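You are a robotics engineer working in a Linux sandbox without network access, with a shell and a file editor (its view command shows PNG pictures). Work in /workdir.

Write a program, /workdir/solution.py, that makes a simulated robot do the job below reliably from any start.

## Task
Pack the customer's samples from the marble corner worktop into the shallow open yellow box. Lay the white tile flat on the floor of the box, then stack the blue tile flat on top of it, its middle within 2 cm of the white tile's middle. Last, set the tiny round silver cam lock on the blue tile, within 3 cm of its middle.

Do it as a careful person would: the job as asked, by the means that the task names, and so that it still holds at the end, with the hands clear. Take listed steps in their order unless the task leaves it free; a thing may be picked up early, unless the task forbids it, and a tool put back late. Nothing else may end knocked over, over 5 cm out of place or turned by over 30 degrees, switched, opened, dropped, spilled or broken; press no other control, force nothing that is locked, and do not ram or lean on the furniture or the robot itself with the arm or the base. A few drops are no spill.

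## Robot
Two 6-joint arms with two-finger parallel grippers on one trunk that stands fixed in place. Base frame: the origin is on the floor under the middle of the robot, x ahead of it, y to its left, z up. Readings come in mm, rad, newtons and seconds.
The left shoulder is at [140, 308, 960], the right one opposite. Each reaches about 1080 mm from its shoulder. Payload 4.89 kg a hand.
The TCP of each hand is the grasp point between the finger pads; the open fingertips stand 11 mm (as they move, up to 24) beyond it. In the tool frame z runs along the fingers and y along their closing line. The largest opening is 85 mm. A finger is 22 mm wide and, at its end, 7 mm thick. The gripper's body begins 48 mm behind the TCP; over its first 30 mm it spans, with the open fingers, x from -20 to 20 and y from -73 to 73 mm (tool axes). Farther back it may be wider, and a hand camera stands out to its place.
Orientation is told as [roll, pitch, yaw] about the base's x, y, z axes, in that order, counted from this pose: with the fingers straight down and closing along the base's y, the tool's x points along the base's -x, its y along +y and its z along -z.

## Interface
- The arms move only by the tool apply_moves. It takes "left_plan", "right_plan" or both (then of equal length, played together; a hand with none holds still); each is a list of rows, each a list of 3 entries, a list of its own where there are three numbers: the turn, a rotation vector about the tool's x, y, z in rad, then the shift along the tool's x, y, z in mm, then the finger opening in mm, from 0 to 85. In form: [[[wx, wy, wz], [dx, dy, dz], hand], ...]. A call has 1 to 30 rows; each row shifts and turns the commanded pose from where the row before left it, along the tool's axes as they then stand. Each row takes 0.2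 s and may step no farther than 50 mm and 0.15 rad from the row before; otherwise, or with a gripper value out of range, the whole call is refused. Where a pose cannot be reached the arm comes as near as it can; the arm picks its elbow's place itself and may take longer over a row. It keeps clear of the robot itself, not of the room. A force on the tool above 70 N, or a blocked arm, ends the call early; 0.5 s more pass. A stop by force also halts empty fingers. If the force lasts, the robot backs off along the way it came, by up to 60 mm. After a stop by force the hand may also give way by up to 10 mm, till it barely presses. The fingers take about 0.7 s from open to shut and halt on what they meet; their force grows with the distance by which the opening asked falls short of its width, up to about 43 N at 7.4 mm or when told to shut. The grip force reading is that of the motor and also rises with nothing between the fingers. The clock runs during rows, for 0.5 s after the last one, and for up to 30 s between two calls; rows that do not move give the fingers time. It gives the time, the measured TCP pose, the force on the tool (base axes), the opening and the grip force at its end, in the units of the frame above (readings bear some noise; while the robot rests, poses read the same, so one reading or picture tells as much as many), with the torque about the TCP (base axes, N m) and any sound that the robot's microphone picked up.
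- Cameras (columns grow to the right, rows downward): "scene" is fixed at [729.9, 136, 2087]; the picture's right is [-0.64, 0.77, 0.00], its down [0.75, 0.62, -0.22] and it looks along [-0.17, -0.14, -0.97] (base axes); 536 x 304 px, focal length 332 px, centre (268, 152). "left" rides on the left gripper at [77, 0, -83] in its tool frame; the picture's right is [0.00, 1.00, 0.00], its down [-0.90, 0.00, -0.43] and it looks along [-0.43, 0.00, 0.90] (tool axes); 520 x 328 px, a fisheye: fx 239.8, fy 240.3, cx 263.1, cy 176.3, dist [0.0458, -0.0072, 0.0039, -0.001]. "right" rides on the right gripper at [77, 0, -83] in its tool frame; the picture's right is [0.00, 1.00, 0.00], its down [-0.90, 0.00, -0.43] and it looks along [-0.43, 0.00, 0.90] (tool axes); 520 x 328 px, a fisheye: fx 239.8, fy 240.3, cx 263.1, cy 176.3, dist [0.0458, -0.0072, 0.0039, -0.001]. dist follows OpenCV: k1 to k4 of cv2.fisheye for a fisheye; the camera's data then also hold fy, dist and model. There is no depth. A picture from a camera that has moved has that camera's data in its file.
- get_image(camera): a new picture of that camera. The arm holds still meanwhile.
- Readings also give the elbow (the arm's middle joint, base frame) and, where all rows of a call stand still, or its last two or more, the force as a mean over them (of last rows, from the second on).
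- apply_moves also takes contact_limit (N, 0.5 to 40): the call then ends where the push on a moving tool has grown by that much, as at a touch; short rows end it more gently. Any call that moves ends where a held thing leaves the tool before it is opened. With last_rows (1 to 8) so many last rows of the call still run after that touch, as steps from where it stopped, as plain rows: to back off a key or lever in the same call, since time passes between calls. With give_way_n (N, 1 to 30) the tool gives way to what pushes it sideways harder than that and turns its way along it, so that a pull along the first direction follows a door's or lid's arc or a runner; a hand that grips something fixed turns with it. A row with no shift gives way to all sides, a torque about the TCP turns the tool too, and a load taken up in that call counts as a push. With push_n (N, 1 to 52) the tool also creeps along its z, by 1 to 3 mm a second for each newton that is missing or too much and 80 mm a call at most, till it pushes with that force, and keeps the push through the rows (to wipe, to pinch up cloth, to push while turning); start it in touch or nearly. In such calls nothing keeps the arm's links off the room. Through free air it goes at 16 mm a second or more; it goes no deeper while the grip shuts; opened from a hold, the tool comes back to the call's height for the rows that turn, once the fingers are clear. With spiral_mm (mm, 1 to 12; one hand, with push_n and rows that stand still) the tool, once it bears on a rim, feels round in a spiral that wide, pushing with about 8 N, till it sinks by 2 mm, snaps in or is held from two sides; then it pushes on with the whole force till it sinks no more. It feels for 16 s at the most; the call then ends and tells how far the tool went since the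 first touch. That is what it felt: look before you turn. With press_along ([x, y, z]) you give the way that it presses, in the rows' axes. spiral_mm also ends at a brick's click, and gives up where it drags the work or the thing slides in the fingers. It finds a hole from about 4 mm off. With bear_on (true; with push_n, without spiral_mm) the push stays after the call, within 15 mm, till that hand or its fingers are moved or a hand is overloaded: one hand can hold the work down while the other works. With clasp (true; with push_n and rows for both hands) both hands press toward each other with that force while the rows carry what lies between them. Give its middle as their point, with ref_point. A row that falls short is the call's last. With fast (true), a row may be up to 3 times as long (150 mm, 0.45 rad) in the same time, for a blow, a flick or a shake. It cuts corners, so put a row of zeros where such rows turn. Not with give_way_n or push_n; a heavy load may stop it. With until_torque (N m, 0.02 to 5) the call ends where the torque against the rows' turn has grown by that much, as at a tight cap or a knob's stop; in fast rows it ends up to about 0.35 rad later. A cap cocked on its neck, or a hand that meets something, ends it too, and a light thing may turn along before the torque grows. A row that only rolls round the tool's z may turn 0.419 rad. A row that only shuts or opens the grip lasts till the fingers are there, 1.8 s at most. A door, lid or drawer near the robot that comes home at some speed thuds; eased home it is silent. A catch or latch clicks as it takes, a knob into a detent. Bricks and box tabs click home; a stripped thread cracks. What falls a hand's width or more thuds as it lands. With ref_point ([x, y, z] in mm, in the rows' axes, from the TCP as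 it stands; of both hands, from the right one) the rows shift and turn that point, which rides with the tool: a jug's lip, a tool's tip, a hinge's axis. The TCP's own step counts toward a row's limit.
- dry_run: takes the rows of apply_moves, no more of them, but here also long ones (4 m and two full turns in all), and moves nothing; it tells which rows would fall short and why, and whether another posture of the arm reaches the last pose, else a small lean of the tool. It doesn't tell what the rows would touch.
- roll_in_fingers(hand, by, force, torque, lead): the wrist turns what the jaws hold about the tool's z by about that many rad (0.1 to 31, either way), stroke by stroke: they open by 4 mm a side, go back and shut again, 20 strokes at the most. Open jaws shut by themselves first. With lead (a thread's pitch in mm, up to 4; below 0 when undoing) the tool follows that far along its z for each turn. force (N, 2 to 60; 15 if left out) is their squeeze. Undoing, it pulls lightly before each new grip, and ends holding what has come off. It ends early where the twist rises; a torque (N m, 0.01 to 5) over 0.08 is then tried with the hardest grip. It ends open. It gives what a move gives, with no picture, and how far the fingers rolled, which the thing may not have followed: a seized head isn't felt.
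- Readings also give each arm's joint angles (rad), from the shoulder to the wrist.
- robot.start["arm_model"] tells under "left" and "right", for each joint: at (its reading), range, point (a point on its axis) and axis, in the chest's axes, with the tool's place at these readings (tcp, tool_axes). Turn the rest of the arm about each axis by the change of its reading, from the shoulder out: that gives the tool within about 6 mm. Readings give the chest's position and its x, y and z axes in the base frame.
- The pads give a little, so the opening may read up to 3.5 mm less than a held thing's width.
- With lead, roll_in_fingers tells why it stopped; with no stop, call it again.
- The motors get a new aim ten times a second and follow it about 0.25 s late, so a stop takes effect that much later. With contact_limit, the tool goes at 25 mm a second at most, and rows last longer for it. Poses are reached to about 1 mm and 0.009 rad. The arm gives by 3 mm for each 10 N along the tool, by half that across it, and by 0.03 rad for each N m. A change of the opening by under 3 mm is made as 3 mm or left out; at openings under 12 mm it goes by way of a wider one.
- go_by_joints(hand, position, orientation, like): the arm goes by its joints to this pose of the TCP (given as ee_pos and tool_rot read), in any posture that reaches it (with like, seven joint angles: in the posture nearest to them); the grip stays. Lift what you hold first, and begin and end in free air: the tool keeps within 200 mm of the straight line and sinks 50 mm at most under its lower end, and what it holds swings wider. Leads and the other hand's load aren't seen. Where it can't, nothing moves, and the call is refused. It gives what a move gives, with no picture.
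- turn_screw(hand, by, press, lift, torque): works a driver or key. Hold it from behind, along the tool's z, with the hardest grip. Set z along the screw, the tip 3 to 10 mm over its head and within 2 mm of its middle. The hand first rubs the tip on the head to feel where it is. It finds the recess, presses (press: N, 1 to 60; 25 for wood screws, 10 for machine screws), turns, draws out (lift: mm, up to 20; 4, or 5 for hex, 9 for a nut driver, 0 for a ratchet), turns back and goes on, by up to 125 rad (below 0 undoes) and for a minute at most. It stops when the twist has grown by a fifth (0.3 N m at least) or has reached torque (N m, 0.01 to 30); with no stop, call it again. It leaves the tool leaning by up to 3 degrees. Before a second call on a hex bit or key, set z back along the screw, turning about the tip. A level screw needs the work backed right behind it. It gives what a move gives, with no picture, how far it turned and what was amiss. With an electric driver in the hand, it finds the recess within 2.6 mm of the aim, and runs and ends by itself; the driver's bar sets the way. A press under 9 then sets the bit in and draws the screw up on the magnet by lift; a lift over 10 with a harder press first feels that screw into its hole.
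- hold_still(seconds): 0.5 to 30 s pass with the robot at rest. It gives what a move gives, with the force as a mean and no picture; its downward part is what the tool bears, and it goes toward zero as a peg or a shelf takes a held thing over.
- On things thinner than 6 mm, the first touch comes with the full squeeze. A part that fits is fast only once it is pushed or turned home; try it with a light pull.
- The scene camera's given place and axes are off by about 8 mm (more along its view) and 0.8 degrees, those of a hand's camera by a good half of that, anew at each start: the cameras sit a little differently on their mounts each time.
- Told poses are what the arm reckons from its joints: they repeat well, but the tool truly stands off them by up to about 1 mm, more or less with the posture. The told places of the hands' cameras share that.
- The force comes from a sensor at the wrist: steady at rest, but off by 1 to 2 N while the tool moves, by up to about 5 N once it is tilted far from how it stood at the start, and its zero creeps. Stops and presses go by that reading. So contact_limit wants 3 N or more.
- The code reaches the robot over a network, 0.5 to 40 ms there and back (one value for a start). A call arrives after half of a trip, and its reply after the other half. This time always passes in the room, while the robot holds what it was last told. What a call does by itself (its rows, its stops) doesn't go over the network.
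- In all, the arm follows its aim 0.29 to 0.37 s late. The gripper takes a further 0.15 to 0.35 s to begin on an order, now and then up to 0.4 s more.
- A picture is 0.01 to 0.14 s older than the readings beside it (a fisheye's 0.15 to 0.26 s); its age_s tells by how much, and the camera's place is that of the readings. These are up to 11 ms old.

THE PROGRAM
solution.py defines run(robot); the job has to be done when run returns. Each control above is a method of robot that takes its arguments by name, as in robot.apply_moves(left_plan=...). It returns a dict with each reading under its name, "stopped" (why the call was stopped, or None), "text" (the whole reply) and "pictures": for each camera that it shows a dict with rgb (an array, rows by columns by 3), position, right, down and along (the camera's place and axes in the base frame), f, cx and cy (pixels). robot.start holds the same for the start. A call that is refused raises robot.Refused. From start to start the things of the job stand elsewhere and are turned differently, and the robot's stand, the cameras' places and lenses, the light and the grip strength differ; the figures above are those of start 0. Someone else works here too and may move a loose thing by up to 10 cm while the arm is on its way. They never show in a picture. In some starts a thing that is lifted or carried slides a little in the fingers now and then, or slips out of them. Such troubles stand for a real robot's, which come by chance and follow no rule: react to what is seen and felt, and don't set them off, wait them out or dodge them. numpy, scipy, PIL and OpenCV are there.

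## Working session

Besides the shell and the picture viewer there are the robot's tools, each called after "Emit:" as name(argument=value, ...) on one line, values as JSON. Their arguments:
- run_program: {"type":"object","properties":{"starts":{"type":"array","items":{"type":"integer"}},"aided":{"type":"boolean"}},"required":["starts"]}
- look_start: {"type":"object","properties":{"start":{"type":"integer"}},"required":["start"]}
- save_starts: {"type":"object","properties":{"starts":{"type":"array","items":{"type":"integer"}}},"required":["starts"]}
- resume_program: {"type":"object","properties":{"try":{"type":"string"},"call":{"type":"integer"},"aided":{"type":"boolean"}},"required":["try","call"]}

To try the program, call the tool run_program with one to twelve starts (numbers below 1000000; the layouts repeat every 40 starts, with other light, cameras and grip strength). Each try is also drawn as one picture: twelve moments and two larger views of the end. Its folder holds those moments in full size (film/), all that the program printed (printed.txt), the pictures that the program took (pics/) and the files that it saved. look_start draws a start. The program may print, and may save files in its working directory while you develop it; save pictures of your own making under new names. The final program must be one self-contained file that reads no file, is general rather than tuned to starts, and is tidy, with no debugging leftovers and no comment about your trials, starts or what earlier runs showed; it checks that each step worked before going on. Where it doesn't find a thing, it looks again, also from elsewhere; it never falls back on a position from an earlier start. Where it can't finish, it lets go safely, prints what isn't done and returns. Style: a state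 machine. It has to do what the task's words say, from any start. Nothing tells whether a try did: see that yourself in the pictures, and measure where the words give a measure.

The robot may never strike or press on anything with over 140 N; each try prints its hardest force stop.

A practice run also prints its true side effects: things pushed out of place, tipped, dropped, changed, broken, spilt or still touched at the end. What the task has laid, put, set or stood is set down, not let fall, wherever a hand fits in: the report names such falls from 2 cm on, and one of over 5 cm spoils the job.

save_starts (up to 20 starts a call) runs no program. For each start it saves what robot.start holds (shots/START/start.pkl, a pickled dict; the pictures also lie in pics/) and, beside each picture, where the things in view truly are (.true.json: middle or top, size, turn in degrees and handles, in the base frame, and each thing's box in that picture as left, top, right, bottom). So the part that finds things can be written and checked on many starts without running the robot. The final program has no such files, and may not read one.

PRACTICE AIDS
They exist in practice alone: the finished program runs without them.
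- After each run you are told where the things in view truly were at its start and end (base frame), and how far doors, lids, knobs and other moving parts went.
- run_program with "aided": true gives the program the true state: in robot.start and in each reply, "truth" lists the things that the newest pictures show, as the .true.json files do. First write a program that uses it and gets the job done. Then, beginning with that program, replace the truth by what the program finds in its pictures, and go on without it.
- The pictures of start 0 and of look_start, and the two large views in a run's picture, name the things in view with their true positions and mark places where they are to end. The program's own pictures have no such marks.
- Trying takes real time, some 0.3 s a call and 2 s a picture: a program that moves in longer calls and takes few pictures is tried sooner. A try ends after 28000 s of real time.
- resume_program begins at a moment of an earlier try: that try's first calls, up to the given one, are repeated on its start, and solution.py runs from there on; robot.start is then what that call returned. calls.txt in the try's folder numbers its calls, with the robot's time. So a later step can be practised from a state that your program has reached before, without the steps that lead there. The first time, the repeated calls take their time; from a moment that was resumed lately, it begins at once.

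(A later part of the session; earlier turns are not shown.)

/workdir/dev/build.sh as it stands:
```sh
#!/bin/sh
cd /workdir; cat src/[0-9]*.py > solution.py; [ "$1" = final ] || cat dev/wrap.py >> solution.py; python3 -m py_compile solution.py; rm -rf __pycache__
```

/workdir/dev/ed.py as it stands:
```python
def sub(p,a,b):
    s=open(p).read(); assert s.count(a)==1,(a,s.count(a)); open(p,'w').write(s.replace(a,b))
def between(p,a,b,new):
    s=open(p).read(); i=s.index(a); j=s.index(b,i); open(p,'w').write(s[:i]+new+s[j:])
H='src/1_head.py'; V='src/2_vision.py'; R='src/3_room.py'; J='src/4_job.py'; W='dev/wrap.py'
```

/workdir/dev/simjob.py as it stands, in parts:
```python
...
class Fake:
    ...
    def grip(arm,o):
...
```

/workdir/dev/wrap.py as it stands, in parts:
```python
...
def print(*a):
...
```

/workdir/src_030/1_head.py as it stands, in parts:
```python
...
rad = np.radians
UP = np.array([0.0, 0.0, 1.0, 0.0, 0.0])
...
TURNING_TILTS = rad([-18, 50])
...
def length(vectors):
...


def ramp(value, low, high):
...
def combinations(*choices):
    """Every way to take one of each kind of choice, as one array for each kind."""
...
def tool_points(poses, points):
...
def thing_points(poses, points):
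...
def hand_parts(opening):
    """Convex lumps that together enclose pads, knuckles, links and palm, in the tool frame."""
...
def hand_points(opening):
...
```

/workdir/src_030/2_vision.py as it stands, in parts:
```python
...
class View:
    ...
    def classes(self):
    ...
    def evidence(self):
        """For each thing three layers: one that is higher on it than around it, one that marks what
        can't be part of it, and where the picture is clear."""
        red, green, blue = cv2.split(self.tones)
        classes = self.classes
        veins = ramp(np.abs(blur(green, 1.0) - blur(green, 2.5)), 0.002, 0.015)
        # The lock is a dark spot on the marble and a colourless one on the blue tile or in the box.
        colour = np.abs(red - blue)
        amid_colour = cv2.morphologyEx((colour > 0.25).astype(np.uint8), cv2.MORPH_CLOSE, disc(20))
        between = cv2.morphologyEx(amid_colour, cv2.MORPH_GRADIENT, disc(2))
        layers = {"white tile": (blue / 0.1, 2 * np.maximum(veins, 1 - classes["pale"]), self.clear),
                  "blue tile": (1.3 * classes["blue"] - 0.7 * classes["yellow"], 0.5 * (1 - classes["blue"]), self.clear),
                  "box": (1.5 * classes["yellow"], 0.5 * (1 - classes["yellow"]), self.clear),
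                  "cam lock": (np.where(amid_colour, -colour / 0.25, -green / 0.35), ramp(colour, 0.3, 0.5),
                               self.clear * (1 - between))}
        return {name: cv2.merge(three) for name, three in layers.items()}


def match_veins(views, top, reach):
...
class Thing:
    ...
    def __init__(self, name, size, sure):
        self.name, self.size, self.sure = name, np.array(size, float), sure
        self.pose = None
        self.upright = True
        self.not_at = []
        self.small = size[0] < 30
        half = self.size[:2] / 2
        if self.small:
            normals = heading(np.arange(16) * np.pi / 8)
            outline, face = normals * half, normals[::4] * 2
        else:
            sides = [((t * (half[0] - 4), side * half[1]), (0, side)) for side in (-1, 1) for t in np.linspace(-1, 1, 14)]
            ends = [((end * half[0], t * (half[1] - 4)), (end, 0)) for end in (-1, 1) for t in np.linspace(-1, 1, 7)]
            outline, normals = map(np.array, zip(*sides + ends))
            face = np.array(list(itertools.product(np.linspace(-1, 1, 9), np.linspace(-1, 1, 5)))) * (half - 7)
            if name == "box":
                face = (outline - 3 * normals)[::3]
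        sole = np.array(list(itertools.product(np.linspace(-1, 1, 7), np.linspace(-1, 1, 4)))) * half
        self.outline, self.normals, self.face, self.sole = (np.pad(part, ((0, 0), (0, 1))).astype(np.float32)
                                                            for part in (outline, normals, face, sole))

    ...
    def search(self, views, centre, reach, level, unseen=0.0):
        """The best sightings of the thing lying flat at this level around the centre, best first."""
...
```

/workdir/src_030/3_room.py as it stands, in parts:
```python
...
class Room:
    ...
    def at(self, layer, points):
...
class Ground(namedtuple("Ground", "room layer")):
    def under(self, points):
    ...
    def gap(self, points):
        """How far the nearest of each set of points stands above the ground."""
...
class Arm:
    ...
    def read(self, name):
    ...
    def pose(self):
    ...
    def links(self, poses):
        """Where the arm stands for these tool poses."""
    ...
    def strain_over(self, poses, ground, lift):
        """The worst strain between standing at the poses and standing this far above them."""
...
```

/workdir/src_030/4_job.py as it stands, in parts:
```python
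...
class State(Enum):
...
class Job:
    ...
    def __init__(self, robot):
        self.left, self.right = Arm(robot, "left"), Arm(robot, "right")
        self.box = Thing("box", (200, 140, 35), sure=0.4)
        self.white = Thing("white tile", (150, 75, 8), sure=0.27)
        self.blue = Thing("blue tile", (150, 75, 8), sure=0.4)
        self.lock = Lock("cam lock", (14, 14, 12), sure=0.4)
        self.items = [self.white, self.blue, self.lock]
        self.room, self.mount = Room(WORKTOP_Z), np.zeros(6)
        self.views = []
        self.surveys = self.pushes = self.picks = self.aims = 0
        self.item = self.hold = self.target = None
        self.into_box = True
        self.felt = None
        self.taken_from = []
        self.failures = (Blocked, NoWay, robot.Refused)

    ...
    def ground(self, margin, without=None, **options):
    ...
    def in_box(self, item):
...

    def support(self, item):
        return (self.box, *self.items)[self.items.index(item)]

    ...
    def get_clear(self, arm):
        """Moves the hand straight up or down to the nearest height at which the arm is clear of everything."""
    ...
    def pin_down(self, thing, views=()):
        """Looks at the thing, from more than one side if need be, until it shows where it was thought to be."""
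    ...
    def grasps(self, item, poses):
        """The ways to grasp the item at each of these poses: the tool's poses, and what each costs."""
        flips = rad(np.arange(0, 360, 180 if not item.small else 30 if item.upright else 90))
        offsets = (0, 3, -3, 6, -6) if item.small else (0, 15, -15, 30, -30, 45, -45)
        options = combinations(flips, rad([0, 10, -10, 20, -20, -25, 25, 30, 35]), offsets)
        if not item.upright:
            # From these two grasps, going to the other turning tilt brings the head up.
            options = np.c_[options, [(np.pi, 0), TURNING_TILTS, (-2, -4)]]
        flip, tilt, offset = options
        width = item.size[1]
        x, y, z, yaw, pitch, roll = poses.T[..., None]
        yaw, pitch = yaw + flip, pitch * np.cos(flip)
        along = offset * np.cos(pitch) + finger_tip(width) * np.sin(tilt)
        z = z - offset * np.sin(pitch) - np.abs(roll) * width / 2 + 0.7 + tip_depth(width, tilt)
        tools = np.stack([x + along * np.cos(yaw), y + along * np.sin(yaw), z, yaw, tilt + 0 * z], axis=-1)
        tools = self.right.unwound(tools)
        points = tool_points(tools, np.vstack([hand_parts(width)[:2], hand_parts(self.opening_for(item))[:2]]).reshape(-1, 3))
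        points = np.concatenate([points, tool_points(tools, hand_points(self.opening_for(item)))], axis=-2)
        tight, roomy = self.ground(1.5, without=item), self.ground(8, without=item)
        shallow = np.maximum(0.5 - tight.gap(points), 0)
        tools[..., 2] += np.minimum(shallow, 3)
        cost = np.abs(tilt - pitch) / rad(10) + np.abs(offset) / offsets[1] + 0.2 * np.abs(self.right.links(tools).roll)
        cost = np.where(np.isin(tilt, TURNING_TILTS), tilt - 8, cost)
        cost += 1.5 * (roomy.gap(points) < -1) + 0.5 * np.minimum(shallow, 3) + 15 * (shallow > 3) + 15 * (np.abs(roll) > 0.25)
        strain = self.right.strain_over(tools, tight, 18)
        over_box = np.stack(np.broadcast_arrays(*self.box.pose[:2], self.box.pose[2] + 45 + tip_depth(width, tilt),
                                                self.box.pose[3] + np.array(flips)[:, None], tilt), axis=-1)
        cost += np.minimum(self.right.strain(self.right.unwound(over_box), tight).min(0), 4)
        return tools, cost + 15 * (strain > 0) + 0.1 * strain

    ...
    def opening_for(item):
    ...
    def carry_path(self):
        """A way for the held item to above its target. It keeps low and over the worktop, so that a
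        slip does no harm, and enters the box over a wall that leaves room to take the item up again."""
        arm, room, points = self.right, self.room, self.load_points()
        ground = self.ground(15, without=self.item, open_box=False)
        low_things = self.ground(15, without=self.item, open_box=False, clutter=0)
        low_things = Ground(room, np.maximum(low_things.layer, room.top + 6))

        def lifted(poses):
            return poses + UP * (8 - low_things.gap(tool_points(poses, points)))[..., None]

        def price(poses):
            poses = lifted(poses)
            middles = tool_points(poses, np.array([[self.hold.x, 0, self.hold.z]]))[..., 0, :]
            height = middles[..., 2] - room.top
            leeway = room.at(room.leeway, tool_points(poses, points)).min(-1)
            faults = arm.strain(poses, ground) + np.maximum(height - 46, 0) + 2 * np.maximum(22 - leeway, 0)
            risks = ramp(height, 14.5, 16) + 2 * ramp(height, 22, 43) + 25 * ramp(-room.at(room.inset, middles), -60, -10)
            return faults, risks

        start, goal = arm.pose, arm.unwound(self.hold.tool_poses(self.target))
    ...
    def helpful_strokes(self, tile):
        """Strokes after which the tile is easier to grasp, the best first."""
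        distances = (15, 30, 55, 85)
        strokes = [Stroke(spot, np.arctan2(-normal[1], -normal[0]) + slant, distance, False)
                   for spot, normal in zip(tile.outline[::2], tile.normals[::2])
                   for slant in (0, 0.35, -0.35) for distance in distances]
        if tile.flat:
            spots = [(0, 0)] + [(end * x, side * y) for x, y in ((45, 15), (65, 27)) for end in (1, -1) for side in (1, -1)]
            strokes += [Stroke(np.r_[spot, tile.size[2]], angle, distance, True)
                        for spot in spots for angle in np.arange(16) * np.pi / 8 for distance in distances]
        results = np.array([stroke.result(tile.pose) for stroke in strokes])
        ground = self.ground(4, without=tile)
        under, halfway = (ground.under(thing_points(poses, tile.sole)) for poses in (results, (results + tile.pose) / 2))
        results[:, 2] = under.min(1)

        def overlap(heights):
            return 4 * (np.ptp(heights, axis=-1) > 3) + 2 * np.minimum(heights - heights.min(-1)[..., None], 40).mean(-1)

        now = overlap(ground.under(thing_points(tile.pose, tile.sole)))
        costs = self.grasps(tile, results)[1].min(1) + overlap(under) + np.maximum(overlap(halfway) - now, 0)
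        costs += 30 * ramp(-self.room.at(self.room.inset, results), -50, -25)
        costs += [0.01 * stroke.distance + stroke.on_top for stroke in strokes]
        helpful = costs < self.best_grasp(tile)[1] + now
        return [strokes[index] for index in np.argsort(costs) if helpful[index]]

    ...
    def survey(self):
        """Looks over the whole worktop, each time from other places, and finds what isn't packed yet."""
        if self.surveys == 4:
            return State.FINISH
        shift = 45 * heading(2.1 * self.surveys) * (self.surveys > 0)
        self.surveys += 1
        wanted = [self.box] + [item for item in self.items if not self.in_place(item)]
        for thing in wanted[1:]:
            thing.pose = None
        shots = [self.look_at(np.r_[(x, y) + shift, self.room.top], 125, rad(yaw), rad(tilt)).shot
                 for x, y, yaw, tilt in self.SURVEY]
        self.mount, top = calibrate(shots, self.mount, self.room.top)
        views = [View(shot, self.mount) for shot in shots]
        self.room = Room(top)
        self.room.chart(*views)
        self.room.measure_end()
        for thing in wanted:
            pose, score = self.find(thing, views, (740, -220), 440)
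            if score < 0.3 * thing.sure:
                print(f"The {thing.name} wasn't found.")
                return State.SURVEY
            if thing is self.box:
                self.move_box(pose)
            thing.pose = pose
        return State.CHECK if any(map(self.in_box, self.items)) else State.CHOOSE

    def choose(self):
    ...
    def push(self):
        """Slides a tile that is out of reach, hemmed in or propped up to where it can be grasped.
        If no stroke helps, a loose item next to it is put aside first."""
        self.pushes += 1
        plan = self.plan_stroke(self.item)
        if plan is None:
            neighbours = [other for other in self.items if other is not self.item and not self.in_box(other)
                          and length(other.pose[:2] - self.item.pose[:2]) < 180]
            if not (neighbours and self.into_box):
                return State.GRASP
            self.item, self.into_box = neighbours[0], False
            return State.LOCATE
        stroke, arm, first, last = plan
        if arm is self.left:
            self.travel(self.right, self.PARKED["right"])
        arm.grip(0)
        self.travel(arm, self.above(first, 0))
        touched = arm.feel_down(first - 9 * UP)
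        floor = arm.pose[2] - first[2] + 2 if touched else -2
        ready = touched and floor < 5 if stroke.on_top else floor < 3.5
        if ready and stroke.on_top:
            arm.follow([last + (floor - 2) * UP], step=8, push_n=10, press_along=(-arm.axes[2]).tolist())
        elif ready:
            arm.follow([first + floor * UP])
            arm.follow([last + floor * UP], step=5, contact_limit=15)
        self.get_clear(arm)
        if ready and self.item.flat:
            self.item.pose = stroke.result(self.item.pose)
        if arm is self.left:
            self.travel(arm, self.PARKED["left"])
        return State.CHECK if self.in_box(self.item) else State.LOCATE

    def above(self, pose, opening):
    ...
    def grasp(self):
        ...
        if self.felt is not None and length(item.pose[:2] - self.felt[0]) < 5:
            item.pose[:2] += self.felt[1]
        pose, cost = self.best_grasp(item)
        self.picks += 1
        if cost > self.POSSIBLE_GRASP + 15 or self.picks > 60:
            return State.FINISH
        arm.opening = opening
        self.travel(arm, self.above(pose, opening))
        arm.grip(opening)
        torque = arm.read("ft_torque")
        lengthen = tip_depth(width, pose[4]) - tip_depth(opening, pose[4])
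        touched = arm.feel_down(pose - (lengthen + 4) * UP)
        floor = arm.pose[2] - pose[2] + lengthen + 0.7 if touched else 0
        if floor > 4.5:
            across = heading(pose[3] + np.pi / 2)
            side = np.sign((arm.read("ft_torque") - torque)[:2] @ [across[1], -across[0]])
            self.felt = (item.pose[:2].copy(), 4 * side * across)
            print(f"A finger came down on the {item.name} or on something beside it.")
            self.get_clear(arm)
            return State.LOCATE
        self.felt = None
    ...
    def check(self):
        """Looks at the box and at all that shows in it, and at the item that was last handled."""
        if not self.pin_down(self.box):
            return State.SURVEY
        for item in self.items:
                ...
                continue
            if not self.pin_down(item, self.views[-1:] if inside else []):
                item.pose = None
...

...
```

View /workdir/runs/032_start139/film.png

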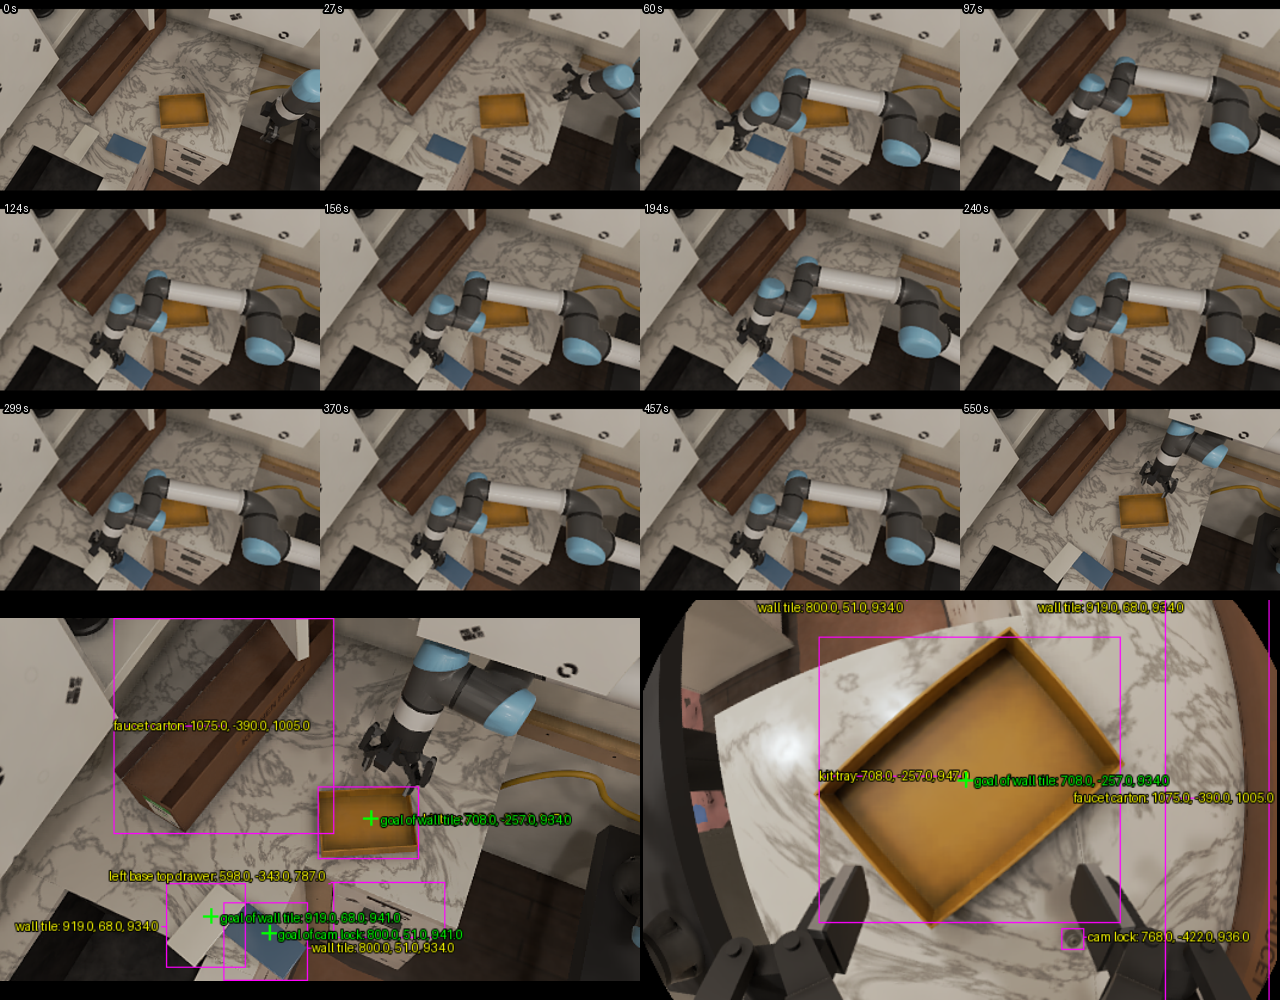

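```bash
cd /workdir; cat > /tmp/t6.py <<'EOF'
import glob,re,numpy as np
rows=[]
for d in sorted(glob.glob('runs/0[123]*')):
    try: L=open(d+'/dev.txt').read().splitlines()
    except: continue
    if int(d[5:8])<17: continue
    slip=sum('slipped' in l for l in L); item=''
    for l in L:
        m=re.match(r'\s*\S+ AIM (\w+)',l)
        if m: item=m.group(1)
        m=re.search(r'held \[(.*?)\] err \[(.*?)\] (\S+) tilt \[(.*?)\] true (\d+) \| box (\w*)',l)
        if m:
            e=np.array(m.group(2).split(),float); rows.append((d[5:],item,slip,np.array(m.group(1).split(),float),e,int(m.group(5)),m.group(6)))
print(len(rows))
for it in('WHITE','BLUE','CAM'):
    z=np.array([r[4][2] for r in rows if r[1]==it and r[2]==0 and r[5]<2]); print(it,'no-slip sag',np.percentile(z,[0,10,50,90,100]),len(z))
for r in rows:
    if r[1]!='CAM' and (r[4][2]>2.5 or r[5]>1) or r[6]: print(r)
EOF
python3 /tmp/t6.py | sed 's/array//g'; grep -h "box" runs/031_start86/dev.txt | grep -E "truth|find" | cut -c1-120 | head -12
```

```text
194
WHITE no-slip sag [-0.3  0.2  0.8  2.1  2.5] 41
BLUE no-slip sag [-0.6  -0.15  0.6   1.75  4.8 ] 46
CAM no-slip sag [-0.7   0.35  0.7   1.35  3.3 ] 46
('019_start10', 'WHITE', 2, ([ 0.2, 14.8,  1.9]), ([ 2.6,  0.7, -2.3]), 3, '')
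('019_start19', 'BLUE', 0, ([-15. ,  15.1,   0. ]), ([-1.8,  0.1,  3.2]), 5, '')
('025_start8', 'WHITE', 1, ([  1.1,  17.2, -19.8]), ([-1.5, -0.1,  6.5]), 3, '')
('027_start10', 'BLUE', 0, ([  2.5,  18.2, -20.6]), ([-2.8,  0.6,  3. ]), 2, '')
('027_start46', 'WHITE', 0, ([-25.7,  30. , -25.2]), ([ 1. , -0.5,  3.5]), 3, 'MOVED')
('027_start46', 'WHITE', 0, ([-25.7,  30. , -25.2]), ([ 0.8, -0.6,  3.5]), 3, '')
('027_start52', 'WHITE', 3, ([ 15. ,  14. , -10.1]), ([-1.3, -0.1, -5.6]), 8, '')
('027_start52', 'BLUE', 3, ([  0.8,  17. , -19.8]), ([-5.4,  0.1,  3.3]), 2, '')
('027_start7', 'BLUE', 5, ([ 0.1, 14.7,  0. ]), ([-2.3,  0.2,  4.6]), 1, '')
('029_start19', 'BLUE', 1, ([-0.5, 14.4,  0.3]), ([-2.1,  0.7,  4.3]), 1, '')
('029_start99', 'WHITE', 1, ([-12.1,  24.1, -25.4]), ([ 2.8, -0.3,  5.5]), 6, '')
('029_start99', 'BLUE', 1, ([-15.4,  14.6,  -0.3]), ([-0.5, -0.4,  4.5]), 4, '')
('030_start41', 'WHITE', 4, ([-29.6,  14.3,  -0.5]), ([-1.4, -0.8, -1.1]), 3, '')
('030_start43', 'WHITE', 3, ([21.8, 35.7, 34.8]), ([ 1.4, -0.2,  5.2]), 4, '')
('030_start48', 'WHITE', 0, ([-4. , 19.8, 35.2]), ([-1.1, -0.1,  4.2]), 2, '')
('030_start48', 'BLUE', 0, ([-0.4, 14.9, -0.3]), ([-0.8, -0. ,  4.8]), 0, '')
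('030_start49', 'WHITE', 1, ([-14.6,  18.2, -10.1]), ([0. , 0.6, 4.8]), 4, '')
('030_start49', 'BLUE', 1, ([-14.4,  14.8,  -0.2]), ([ 2.3,  0.3, -6. ]), 17, '')
('031_start80', 'WHITE', 0, ([-2.4, 19.6, 30.1]), ([ 1.6, -0.6,  3. ]), 3, '')
('031_start83', 'WHITE', 0, ([  1.4,  18.4, -20.2]), ([0.5, 0.4, 7.9]), 3, '')
('031_start85', 'WHITE', 0, ([ 8.2, 28.5, 35.4]), ([ 3.3, -0.3,  8.2]), 2, '')
('031_start85', 'BLUE', 0, ([-0.6, 14.7,  0.1]), ([ 0.3, -0.4,  4.5]), 0, '')
('031_start86', 'BLUE', 2, ([-1. , 16.8, -3. ]), ([-1.1,  0.1, -3.9]), 3, '')
('031_start87', 'WHITE', 1, ([ 0.2, 14.7,  0. ]), ([-1. ,  0.4,  3.2]), 0, '')
('031_start87', 'BLUE', 1, ([-0. , 14.8,  0. ]), ([ 1.9, -0.4,  3.3]), 0, '')
('032_start91', 'WHITE', 4, ([-3.2, 20. , 35.1]), ([-1.3,  0.3,  4.3]), 4, '')
('032_start92', 'WHITE', 0, ([  1.3,  18.4, -19.6]), ([-3.9,  0. ,  4.7]), 3, '')
('032_start92', 'BLUE', 0, ([ 0.7, 14.8,  0. ]), ([-0.2,  0.3,  4.6]), 0, '')
('032_start94', 'BLUE', 0, ([-0.1, 15.2, -9.8]), ([-2.1,  0.2,  1.7]), 0, 'MOVED')
('032_start97', 'BLUE', 0, ([  0.7,  16.6, -10.2]), ([-3.1,  0.5,  4.6]), 3, 'MOVED')
('032_start97', 'BLUE', 0, ([  0.7,  16.6, -10.2]), ([-3.8,  0.5,  4.4]), 3, '')
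  37.3    find box v9 n10 0.93 [ 731.5 -423.   932.2] err [-0.4  1.5  2.7] -0.1 tilt [0. 0.] true 0
  98.1    find box v13 n1 0.63 [ 731.7 -423.2  932.2] err [-0.6  1.2  2.7] -0.3 tilt [0. 0.] true 0
 137.7    find box v18 n1 0.77 [ 732.2 -423.4  932.2] err [-0.6  0.6  2.7] -0.0 tilt [0. 0.] true 0
 164.6    find box v20 n1 0.53 [ 731.6 -424.4  932.2] err [-0.5  0.2  2.7] -0.6 tilt [0. 0.] true 0
 201.9    find box v25 n1 0.63 [ 731.1 -424.3  932.2] err [-0.6  0.7  2.7] -0.4 tilt [0. 0.] true 0
 229.6    find box v29 n1 0.63 [ 731.2 -424.4  932.2] err [-0.6  0.6  2.7] -0.4 tilt [0. 0.] true 0
```

```bash
cd /workdir; cat > /tmp/e.py <<'EOF'
exec(open('dev/ed.py').read())
# clearance of a carried tile
sub(J,'''        low_things = Ground(room, np.maximum(low_things.layer, room.top + 6))

        def lifted(poses):
            return poses + UP * (8 - low_things.gap(tool_points(poses, points)))[..., None]
''','''        # A tile needs more room than the lock, since it may sag in the fingers.
        clearance = 8 if self.item.small else 13
        lowest = Ground(room, np.maximum(low_things.layer + clearance, room.top + 14))

        def lifted(poses):
            return poses - UP * lowest.gap(tool_points(poses, points))[..., None]
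''')
sub(J,"np.maximum(height - 46, 0)","np.maximum(height - 49, 0)")
sub(J,'''            risks = ramp(height, 14.5, 16) + 2 * ramp(height, 22, 43) + 25 * ramp(-room.at(room.inset, middles), -60, -10)
            return faults, risks
''','''            near_edge = 1 - ramp(room.at(room.inset, middles), 10, 60)
            return faults, ramp(height, 14.5, 16) + 2 * ramp(height, 25, 43) + 25 * near_edge
''')
# strokes keep off the neighbours
sub(J,'''        under, halfway = (ground.under(thing_points(poses, tile.sole)) for poses in (results, (results + tile.pose) / 2))
        results[:, 2] = under.min(1)

        def overlap(heights):
            return 4 * (np.ptp(heights, axis=-1) > 3) + 2 * np.minimum(heights - heights.min(-1)[..., None], 40).mean(-1)

        now = overlap(ground.under(thing_points(tile.pose, tile.sole)))
        costs = self.grasps(tile, results)[1].min(1) + overlap(under) + np.maximum(overlap(halfway) - now, 0)
        costs += 30 * ramp(-self.room.at(self.room.inset, results), -50, -25)
''','''        results[:, 2] = ground.under(thing_points(results, tile.sole)).min(1)

        def overlap(poses):
            heights = ground.under(thing_points(poses, tile.sole))
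            rises = np.minimum(heights - heights.min(-1, keepdims=True), 40)
            return 30 * (rises.max(-1) > 3) + 2 * rises.mean(-1)

        now = overlap(tile.pose)
        costs = self.grasps(tile, results)[1].min(1) + overlap(results)
        costs += np.maximum(overlap((results + tile.pose) / 2) - now, 0)
        costs += 30 * (1 - ramp(self.room.at(self.room.inset, results), 25, 50))
''')
sub(J,'''            spots = [(0, 0)] + [(end * x, side * y) for x, y in ((45, 15), (65, 27)) for end in (1, -1) for side in (1, -1)]
''','''            corners = combinations((1, -1), (1, -1)).T
            spots = [(0, 0), *corners * (45, 15), *corners * (65, 27)]
''')
# neighbours
sub(J,'''    def support(self, item):''','''    def neighbours(self, item):
        """The other items that lie loose on the worktop near this loose one."""
        loose = [other for other in self.items if other.pose is not None and not self.in_box(other)]
        if item not in loose:
            return []
        return [other for other in loose if other is not item
                and length(other.pose[:2] - item.pose[:2]) < (other.size[0] + item.size[0]) / 2 + 110]

    def support(self, item):''')
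sub(J,'''            neighbours = [other for other in self.items if other is not self.item and not self.in_box(other)
                          and length(other.pose[:2] - self.item.pose[:2]) < 180]
''','''            neighbours = self.neighbours(self.item)
''')
sub(J,'''        return State.CHECK if self.in_box(self.item) else State.LOCATE
''','''        return State.CHECK
''')
between(J,'''        """Looks at the box and at all that shows in it''','''            if not self.pin_down(item, self.views[-1:]''','''        """Looks at the box and all that shows in it, and at the last handled item and what lies near it."""
        if not self.pin_down(self.box):
            return State.SURVEY
        touched = [self.item, *self.neighbours(self.item)]
        for item in self.items:
            inside = self.in_box(item)
            covered = item is self.white and inside and self.in_box(self.blue)
            if covered or not (inside or item in touched):
                continue
''')
# missed grasps
sub(J,'''        self.taken_from = []
''','''        self.taken_from, self.missed_grasps = [], []
''')
sub(J,'''            self.get_clear(arm)
            return State.LOCATE
        self.felt = None
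''','''            self.missed_grasps.append(pose)
            self.get_clear(arm)
            return State.CHECK
        self.felt = None
''')
sub(J,'''            arm.grip(opening)
            self.get_clear(arm)
            return State.LOCATE
        arm.load_width, self.aims = held, 0
''','''            self.missed_grasps.append(pose)
            arm.grip(opening)
            self.get_clear(arm)
            return State.CHECK
        arm.load_width, self.aims, self.missed_grasps = held, 0, []
''')
between(J,'''        points = tool_points(tools, np.vstack([hand_parts(width)[:2]''','''        strain = self.right.strain_over(tools, tight, 18)''','''        points = tool_points(tools, np.vstack([*hand_parts(width)[:2], hand_points(self.opening_for(item))]))
        tight, roomy = self.ground(1.5, without=item), self.ground(8, without=item)
        shallow = np.maximum(0.5 - tight.gap(points), 0)
        tools[..., 2] += np.minimum(shallow, 3)
        cost = np.abs(tilt - pitch) / rad(10) + np.abs(offset) / offsets[1] + 0.2 * np.abs(self.right.links(tools).roll)
        cost = np.where(np.isin(tilt, TURNING_TILTS), tilt - 8, cost)
        cost += 1.5 * (roomy.gap(points) < -1) + 0.5 * np.minimum(shallow, 3)
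        cost += 15 * (shallow > 3) + 15 * (np.abs(roll) > 0.25)
        for missed in self.missed_grasps:
            cost += 3 * (np.hypot(length(tools[..., :2] - missed[:2]), 45 * np.sin(tools[..., 3] - missed[3])) < 20)
''')
sub(V,'''        layers = {"white tile": (blue / 0.1, 2 * np.maximum(veins, 1 - classes["pale"]), self.clear),
                  "blue tile": (1.3 * classes["blue"] - 0.7 * classes["yellow"], 0.5 * (1 - classes["blue"]), self.clear),
                  "box": (1.5 * classes["yellow"], 0.5 * (1 - classes["yellow"]), self.clear),
                  "cam lock": (np.where(amid_colour, -colour / 0.25, -green / 0.35), ramp(colour, 0.3, 0.5),
                               self.clear * (1 - between))}
''','''        layers = {
            "white tile": (blue / 0.1, 2 * np.maximum(veins, 1 - classes["pale"]), self.clear),
            "blue tile": (1.3 * classes["blue"] - 0.7 * classes["yellow"], 0.5 * (1 - classes["blue"]), self.clear),
            "box": (1.5 * classes["yellow"], 0.5 * (1 - classes["yellow"]), self.clear),
            "cam lock": (np.where(amid_colour, -colour / 0.25, -green / 0.35), ramp(colour, 0.3, 0.5),
                         self.clear * (1 - between)),
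        }
''')
sub(V,'''            sides = [((t * (half[0] - 4), side * half[1]), (0, side)) for side in (-1, 1) for t in np.linspace(-1, 1, 14)]
            ends = [((end * half[0], t * (half[1] - 4)), (end, 0)) for end in (-1, 1) for t in np.linspace(-1, 1, 7)]
''','''            x, y = half
            sides = [((t * (x - 4), side * y), (0, side)) for side in (-1, 1) for t in np.linspace(-1, 1, 14)]
            ends = [((end * x, t * (y - 4)), (end, 0)) for end in (-1, 1) for t in np.linspace(-1, 1, 7)]
''')
EOF
python3 /tmp/e.py; awk 'length>120{print FILENAME":"FNR}' src/*.py; dev/build.sh; python3 dev/simpush.py 1 10 | cut -c1-110; (OMP_NUM_THREADS=1 timeout 400 python3 dev/simjob.py 200 300 2>&1 | cut -c1-330)
```

```text
100 [1034.   38.   85.] [861. -15.] 30 rT55 24 le85 7 4s
100 [1090.   25.   89.] [861. -15.] 37 lT85 32 lT55 27 le85 23 re55 7 7s
100 [1029.   77.  107.] [896. -40.] 35 le85 29 NONE at [974.  47. 128.] 3s
100 [1059.   61.  142.] [887. -48.] 34 le85 24 lT85 4 3s
100 [1030.   65.  150.] [ 899. -159.] 30 le85 5 2s
100 [950.  36.   1.] [ 897. -120.] 4 0s
100 [1012.   18.  179.] [ 894. -151.] 6 0s
100 [1063.   65.   66.] [ 923. -130.] 29 lT85 6 2s
100 [933.  44.  38.] [ 879. -104.] 3 0s
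100 [1053.   27.  138.] [ 934. -172.] 32 le85! 7 2s
0 [969.  67.  80.] [789. -28.] 26 le85 4 2s
0 [1023.   73.  113.] [811. -55.] 34 le85 31 le85 7 3s
0 [969.  70.  45.] [771. -17.] 5 0s
0 [952.  61. 103.] [782. -19.] 27 le55 23 le15 19 le85 19 le30 3 8s
0 [1046.   59.  109.] [ 765. -118.] 36 le85 28 le85 5 5s
0 [1078.   56.   21.] [ 776. -111.] 32 lT85 23 lT85 3 3s
0 [1038.   15.    4.] [769. -17.] 25 rT85 4 2s
0 [1058.   83.  120.] [ 782. -116.] 38 le85 28 lT85 5 3s
0 [1081.   73.  176.] [ 788. -109.] 30 lT85 7 2s
0 [971.  73.  84.] [ 798. -146.] 27 le85 3 2s
50 [1041.   20.   58.] [ 886. -124.] 24 rT85 4 2s
50 [1068.    4.  123.] [ 872. -121.] 35 le85 25 rT85 4 4s
50 [991.  43. 144.] [900. -93.] 27 le85 3 2s
50 [943.  50. 103.] [828. -64.] 26 re85 4 2s
50 [958.  15. 165.] [832. -56.] 4 0s
50 [973.  33. 100.] [ 940. -200.] 27 re85 3 1s
50 [1084.   24.  129.] [945. -55.] 37 lT85 29 lT55 26 le85 3 5s
50 [1072.   38.   48.] [ 813. -145.] 26 rT85 4 1s
50 [1010.   33.  159.] [839. -93.] 25 lT85 3 1s
50 [1055.   61.   76.] [ 814. -168.] 30 lT85 6 2s
215 026_start5 OK box[ 624. -340.   56.] white[1025.   45.  152.] blue[ 688. -141.   -3.] lock[ 683. -459.  -63.] picks 4 pushes 1 [] worst 4 carry blue tile right [ 695. -234.  994.   56.    0.] strain 4
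233 030_start44 OK box[ 669. -227.   82.] white[858.  22. -75.] blue[ 834. -156.    0.] lock[ 753. -263.  221.] picks 3 pushes 0 [] worst 4 carry cam lock right [ 694. -235. 1000.  -68.   10.] strain 4
234 030_start45 OK box[ 529. -309.   57.] white[1025.   45.  152.] blue[ 750. -206.    0.] lock[ 661. -407.  -60.] picks 3 pushes 1 [] worst 3 carry white tile right [ 572. -242.  998.   57.   35.] strain 3
241 031_start45 OK box[ 550. -352.   60.] white[1025.   45.  152.] blue[ 804. -215.    3.] lock[ 683. -459.  -63.] picks 5 pushes 1 [] worst 3 carry white tile right [ 590. -284.  998.   60.   35.] strain 3
249 031_start84 OK box[ 622. -274.   74.] white[858.  22. -75.] blue[ 925. -130.    6.] lock[ 845. -254.  215.] picks 12 pushes 0 [] worst 0 
266 026_start18 OK box[ 532. -213.  171.] white[964.  36.   8.] blue[ 717. -276.    0.] lock[ 665. -459.  -22.] picks 4 pushes 0 [] worst 4 carry blue tile right [ 697. -238.  994.   -9.    0.] strain 4
```

```bash
cd /workdir; ls; ls runs | tail -30; cat dev/build.sh; wc -l src/*.py; cat src/1_head.py
```

```text
dev
pics
runs
shots
solution.py
src
src_019
src_030
start0
030_start48
030_start49
030_start50
030_start51
030_start53
030_start55
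031_start45
031_start56
031_start57
031_start58
031_start80
031_start81
031_start82
031_start83
031_start84
031_start85
031_start86
031_start87
032_start139
032_start88
032_start89
032_start90
032_start91
032_start92
032_start93
032_start94
032_start95
032_start96
032_start97
032_start98
#!/bin/sh
cd /workdir; cat src/[0-9]*.py > solution.py; [ "$1" = final ] || cat dev/wrap.py >> solution.py; python3 -m py_compile solution.py; rm -rf __pycache__
  136 src/1_head.py
  300 src/2_vision.py
  272 src/3_room.py
  709 src/4_job.py
 1417 total
"""Packs the white tile, the blue tile and the cam lock into the yellow box.

The right hand's camera surveys the worktop, and the right hand does the carrying. Either hand may
push a tile to where it can be grasped. Lengths are in mm and angles in rad, in the base frame.

A tool pose is (x, y, z, yaw, tilt): the camera looks past the fingers along yaw, and a positive tilt
leans the wrist that way. A thing's pose is (x, y, z, yaw, pitch, roll) of the middle of its
underside, with its long side along yaw.
"""
import itertools
from collections import namedtuple
from enum import Enum, auto
from functools import cached_property

import cv2
import numpy as np
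from scipy import ndimage
from scipy.optimize import least_squares
from scipy.spatial.transform import Rotation

rad = np.radians
UP = np.array([0.0, 0.0, 1.0, 0.0, 0.0])

# The kitchen. The worktop's height and near end are cautious first guesses, which the survey replaces.
WORKTOP_Z, WORKTOP_END_X = 930.0, 360.0
CABINETS_Z, CABINETS_OVERHANG = 1376.0, 15.0
WALL_Y = -725.0
CLUTTER_HEIGHT = 170.0
BOX_FLOOR, BOX_WALL = 4.0, 5.0

# The hand: its largest opening, the camera's place in the tool frame, and the two tilts between
# which it turns a lock that has fallen over.
WIDE_OPEN = 85.0
CAMERA = np.array([77.0, 0.0, -83.0])
TURNING_TILTS = rad([-18, 50])


# ---------------------------------------------------------------- geometry

def wrap(angle, period=2 * np.pi):
    return (angle + period / 2) % period - period / 2


def heading(angle):
    return np.stack([np.cos(angle), np.sin(angle)], axis=-1)


def length(vectors):
    return np.linalg.norm(vectors, axis=-1)


def ramp(value, low, high):
    return np.clip((value - low) / (high - low), 0, 1)


def combinations(*choices):
    """Every way to take one of each kind of choice, as one array for each kind."""
    return np.array(list(itertools.product(*choices))).T


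def blur(image, sigma):
    return cv2.GaussianBlur(image, (0, 0), sigma)


def disc(radius):
    return cv2.getStructuringElement(cv2.MORPH_ELLIPSE, (2 * radius + 1, 2 * radius + 1))


def plane_grid(low, high, step, z):
    x, y = np.meshgrid(np.arange(low[0], high[0], step), np.arange(low[1], high[1], step), indexing="ij")
    return np.stack([x, y, np.full(x.shape, z)], axis=-1).astype(np.float32)


def tool_axes(poses):
    """The tool's x, y and z axes, as the columns of a matrix for each tool pose."""
    cy, sy, ct, st = np.cos(poses[..., 3]), np.sin(poses[..., 3]), np.cos(poses[..., 4]), np.sin(poses[..., 4])
    entries = [-cy * ct, -sy, -cy * st, -sy * ct, cy, -sy * st, st, 0 * st, -ct]
    return np.stack(entries, axis=-1).reshape(poses.shape[:-1] + (3, 3))


def thing_axes(poses):
    return Rotation.from_euler("ZYX", poses[..., 3:6].reshape(-1, 3)).as_matrix().reshape(poses.shape[:-1] + (3, 3))


def tool_points(poses, points):
    return poses[..., None, :3] + points @ np.swapaxes(tool_axes(poses), -1, -2)


def thing_points(poses, points):
    return poses[..., None, :3] + points @ np.swapaxes(thing_axes(poses), -1, -2)


def seen_from(pose, xy):
    """Places on the worktop, measured along and across a thing from its middle."""
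    shift = xy - pose[:2]
    return np.stack([shift @ heading(pose[3]), shift @ heading(pose[3] + np.pi / 2)], axis=-1)


def finger_tip(opening):
    """How far the fingertips stand beyond the TCP."""
    return np.interp(opening, [14, 30, 50, 75, 85], [23.7, 23.1, 20.5, 14.0, 10.4])


def tip_depth(opening, tilt):
    """How far the lowest corner of the fingertips lies below the TCP."""
    return finger_tip(opening) * np.cos(tilt) + 11 * np.abs(np.sin(tilt))


def hand_parts(opening):
    """Convex lumps that together enclose pads, knuckles, links and palm, in the tool frame."""
    gap, tip = opening / 2, finger_tip(opening)
    link = max(gap + 30, 50)
    prisms = [(11, [(gap, tip), (gap + 7, tip), (gap + 12, tip - 14), (gap + 13, tip - 38), (gap, tip - 38)]),
              (15, [(gap, tip - 38), (gap + 17, tip - 37), (gap + 26, tip - 44), (gap + 26, -50), (gap - 6, -50)]),
              (20, [(gap + 10, tip - 46), (link, -48), (link - 5, -65), (gap - 6, -65)]),
              (38, [(0, -66), (42, -66), (42, -85), (0, -85)])]
    return [np.array([(x, side * y, z) for x in (-half, 0, half) for y, z in profile])
            for half, profile in prisms for side in (-1, 1)]


def hand_points(opening):
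    camera = [(x, y, -68) for x in (60, 100) for y in (-24, 0, 24)]
    wrist = [(50 * np.cos(a), 50 * np.sin(a), z) for a in np.arange(4) * np.pi / 2 for z in (-120, -180)]
    return np.vstack(hand_parts(opening) + [camera, wrist])


def anneal(cost, seed, spread, rounds=8, size=150):
    """Minimises cost(candidates, progress) by sampling ever closer around the best so far."""
    random = np.random.default_rng(0)
    best = seed[None]
    for step in range(rounds):
        noise = random.normal(size=(size,) + seed.shape) * np.asarray(spread) * 0.68 ** step
        pool = np.concatenate([best, best[random.integers(len(best), size=size)] + noise])
        best = pool[np.argsort(cost(pool, step / (rounds - 1)))[:10]]
    return best
```

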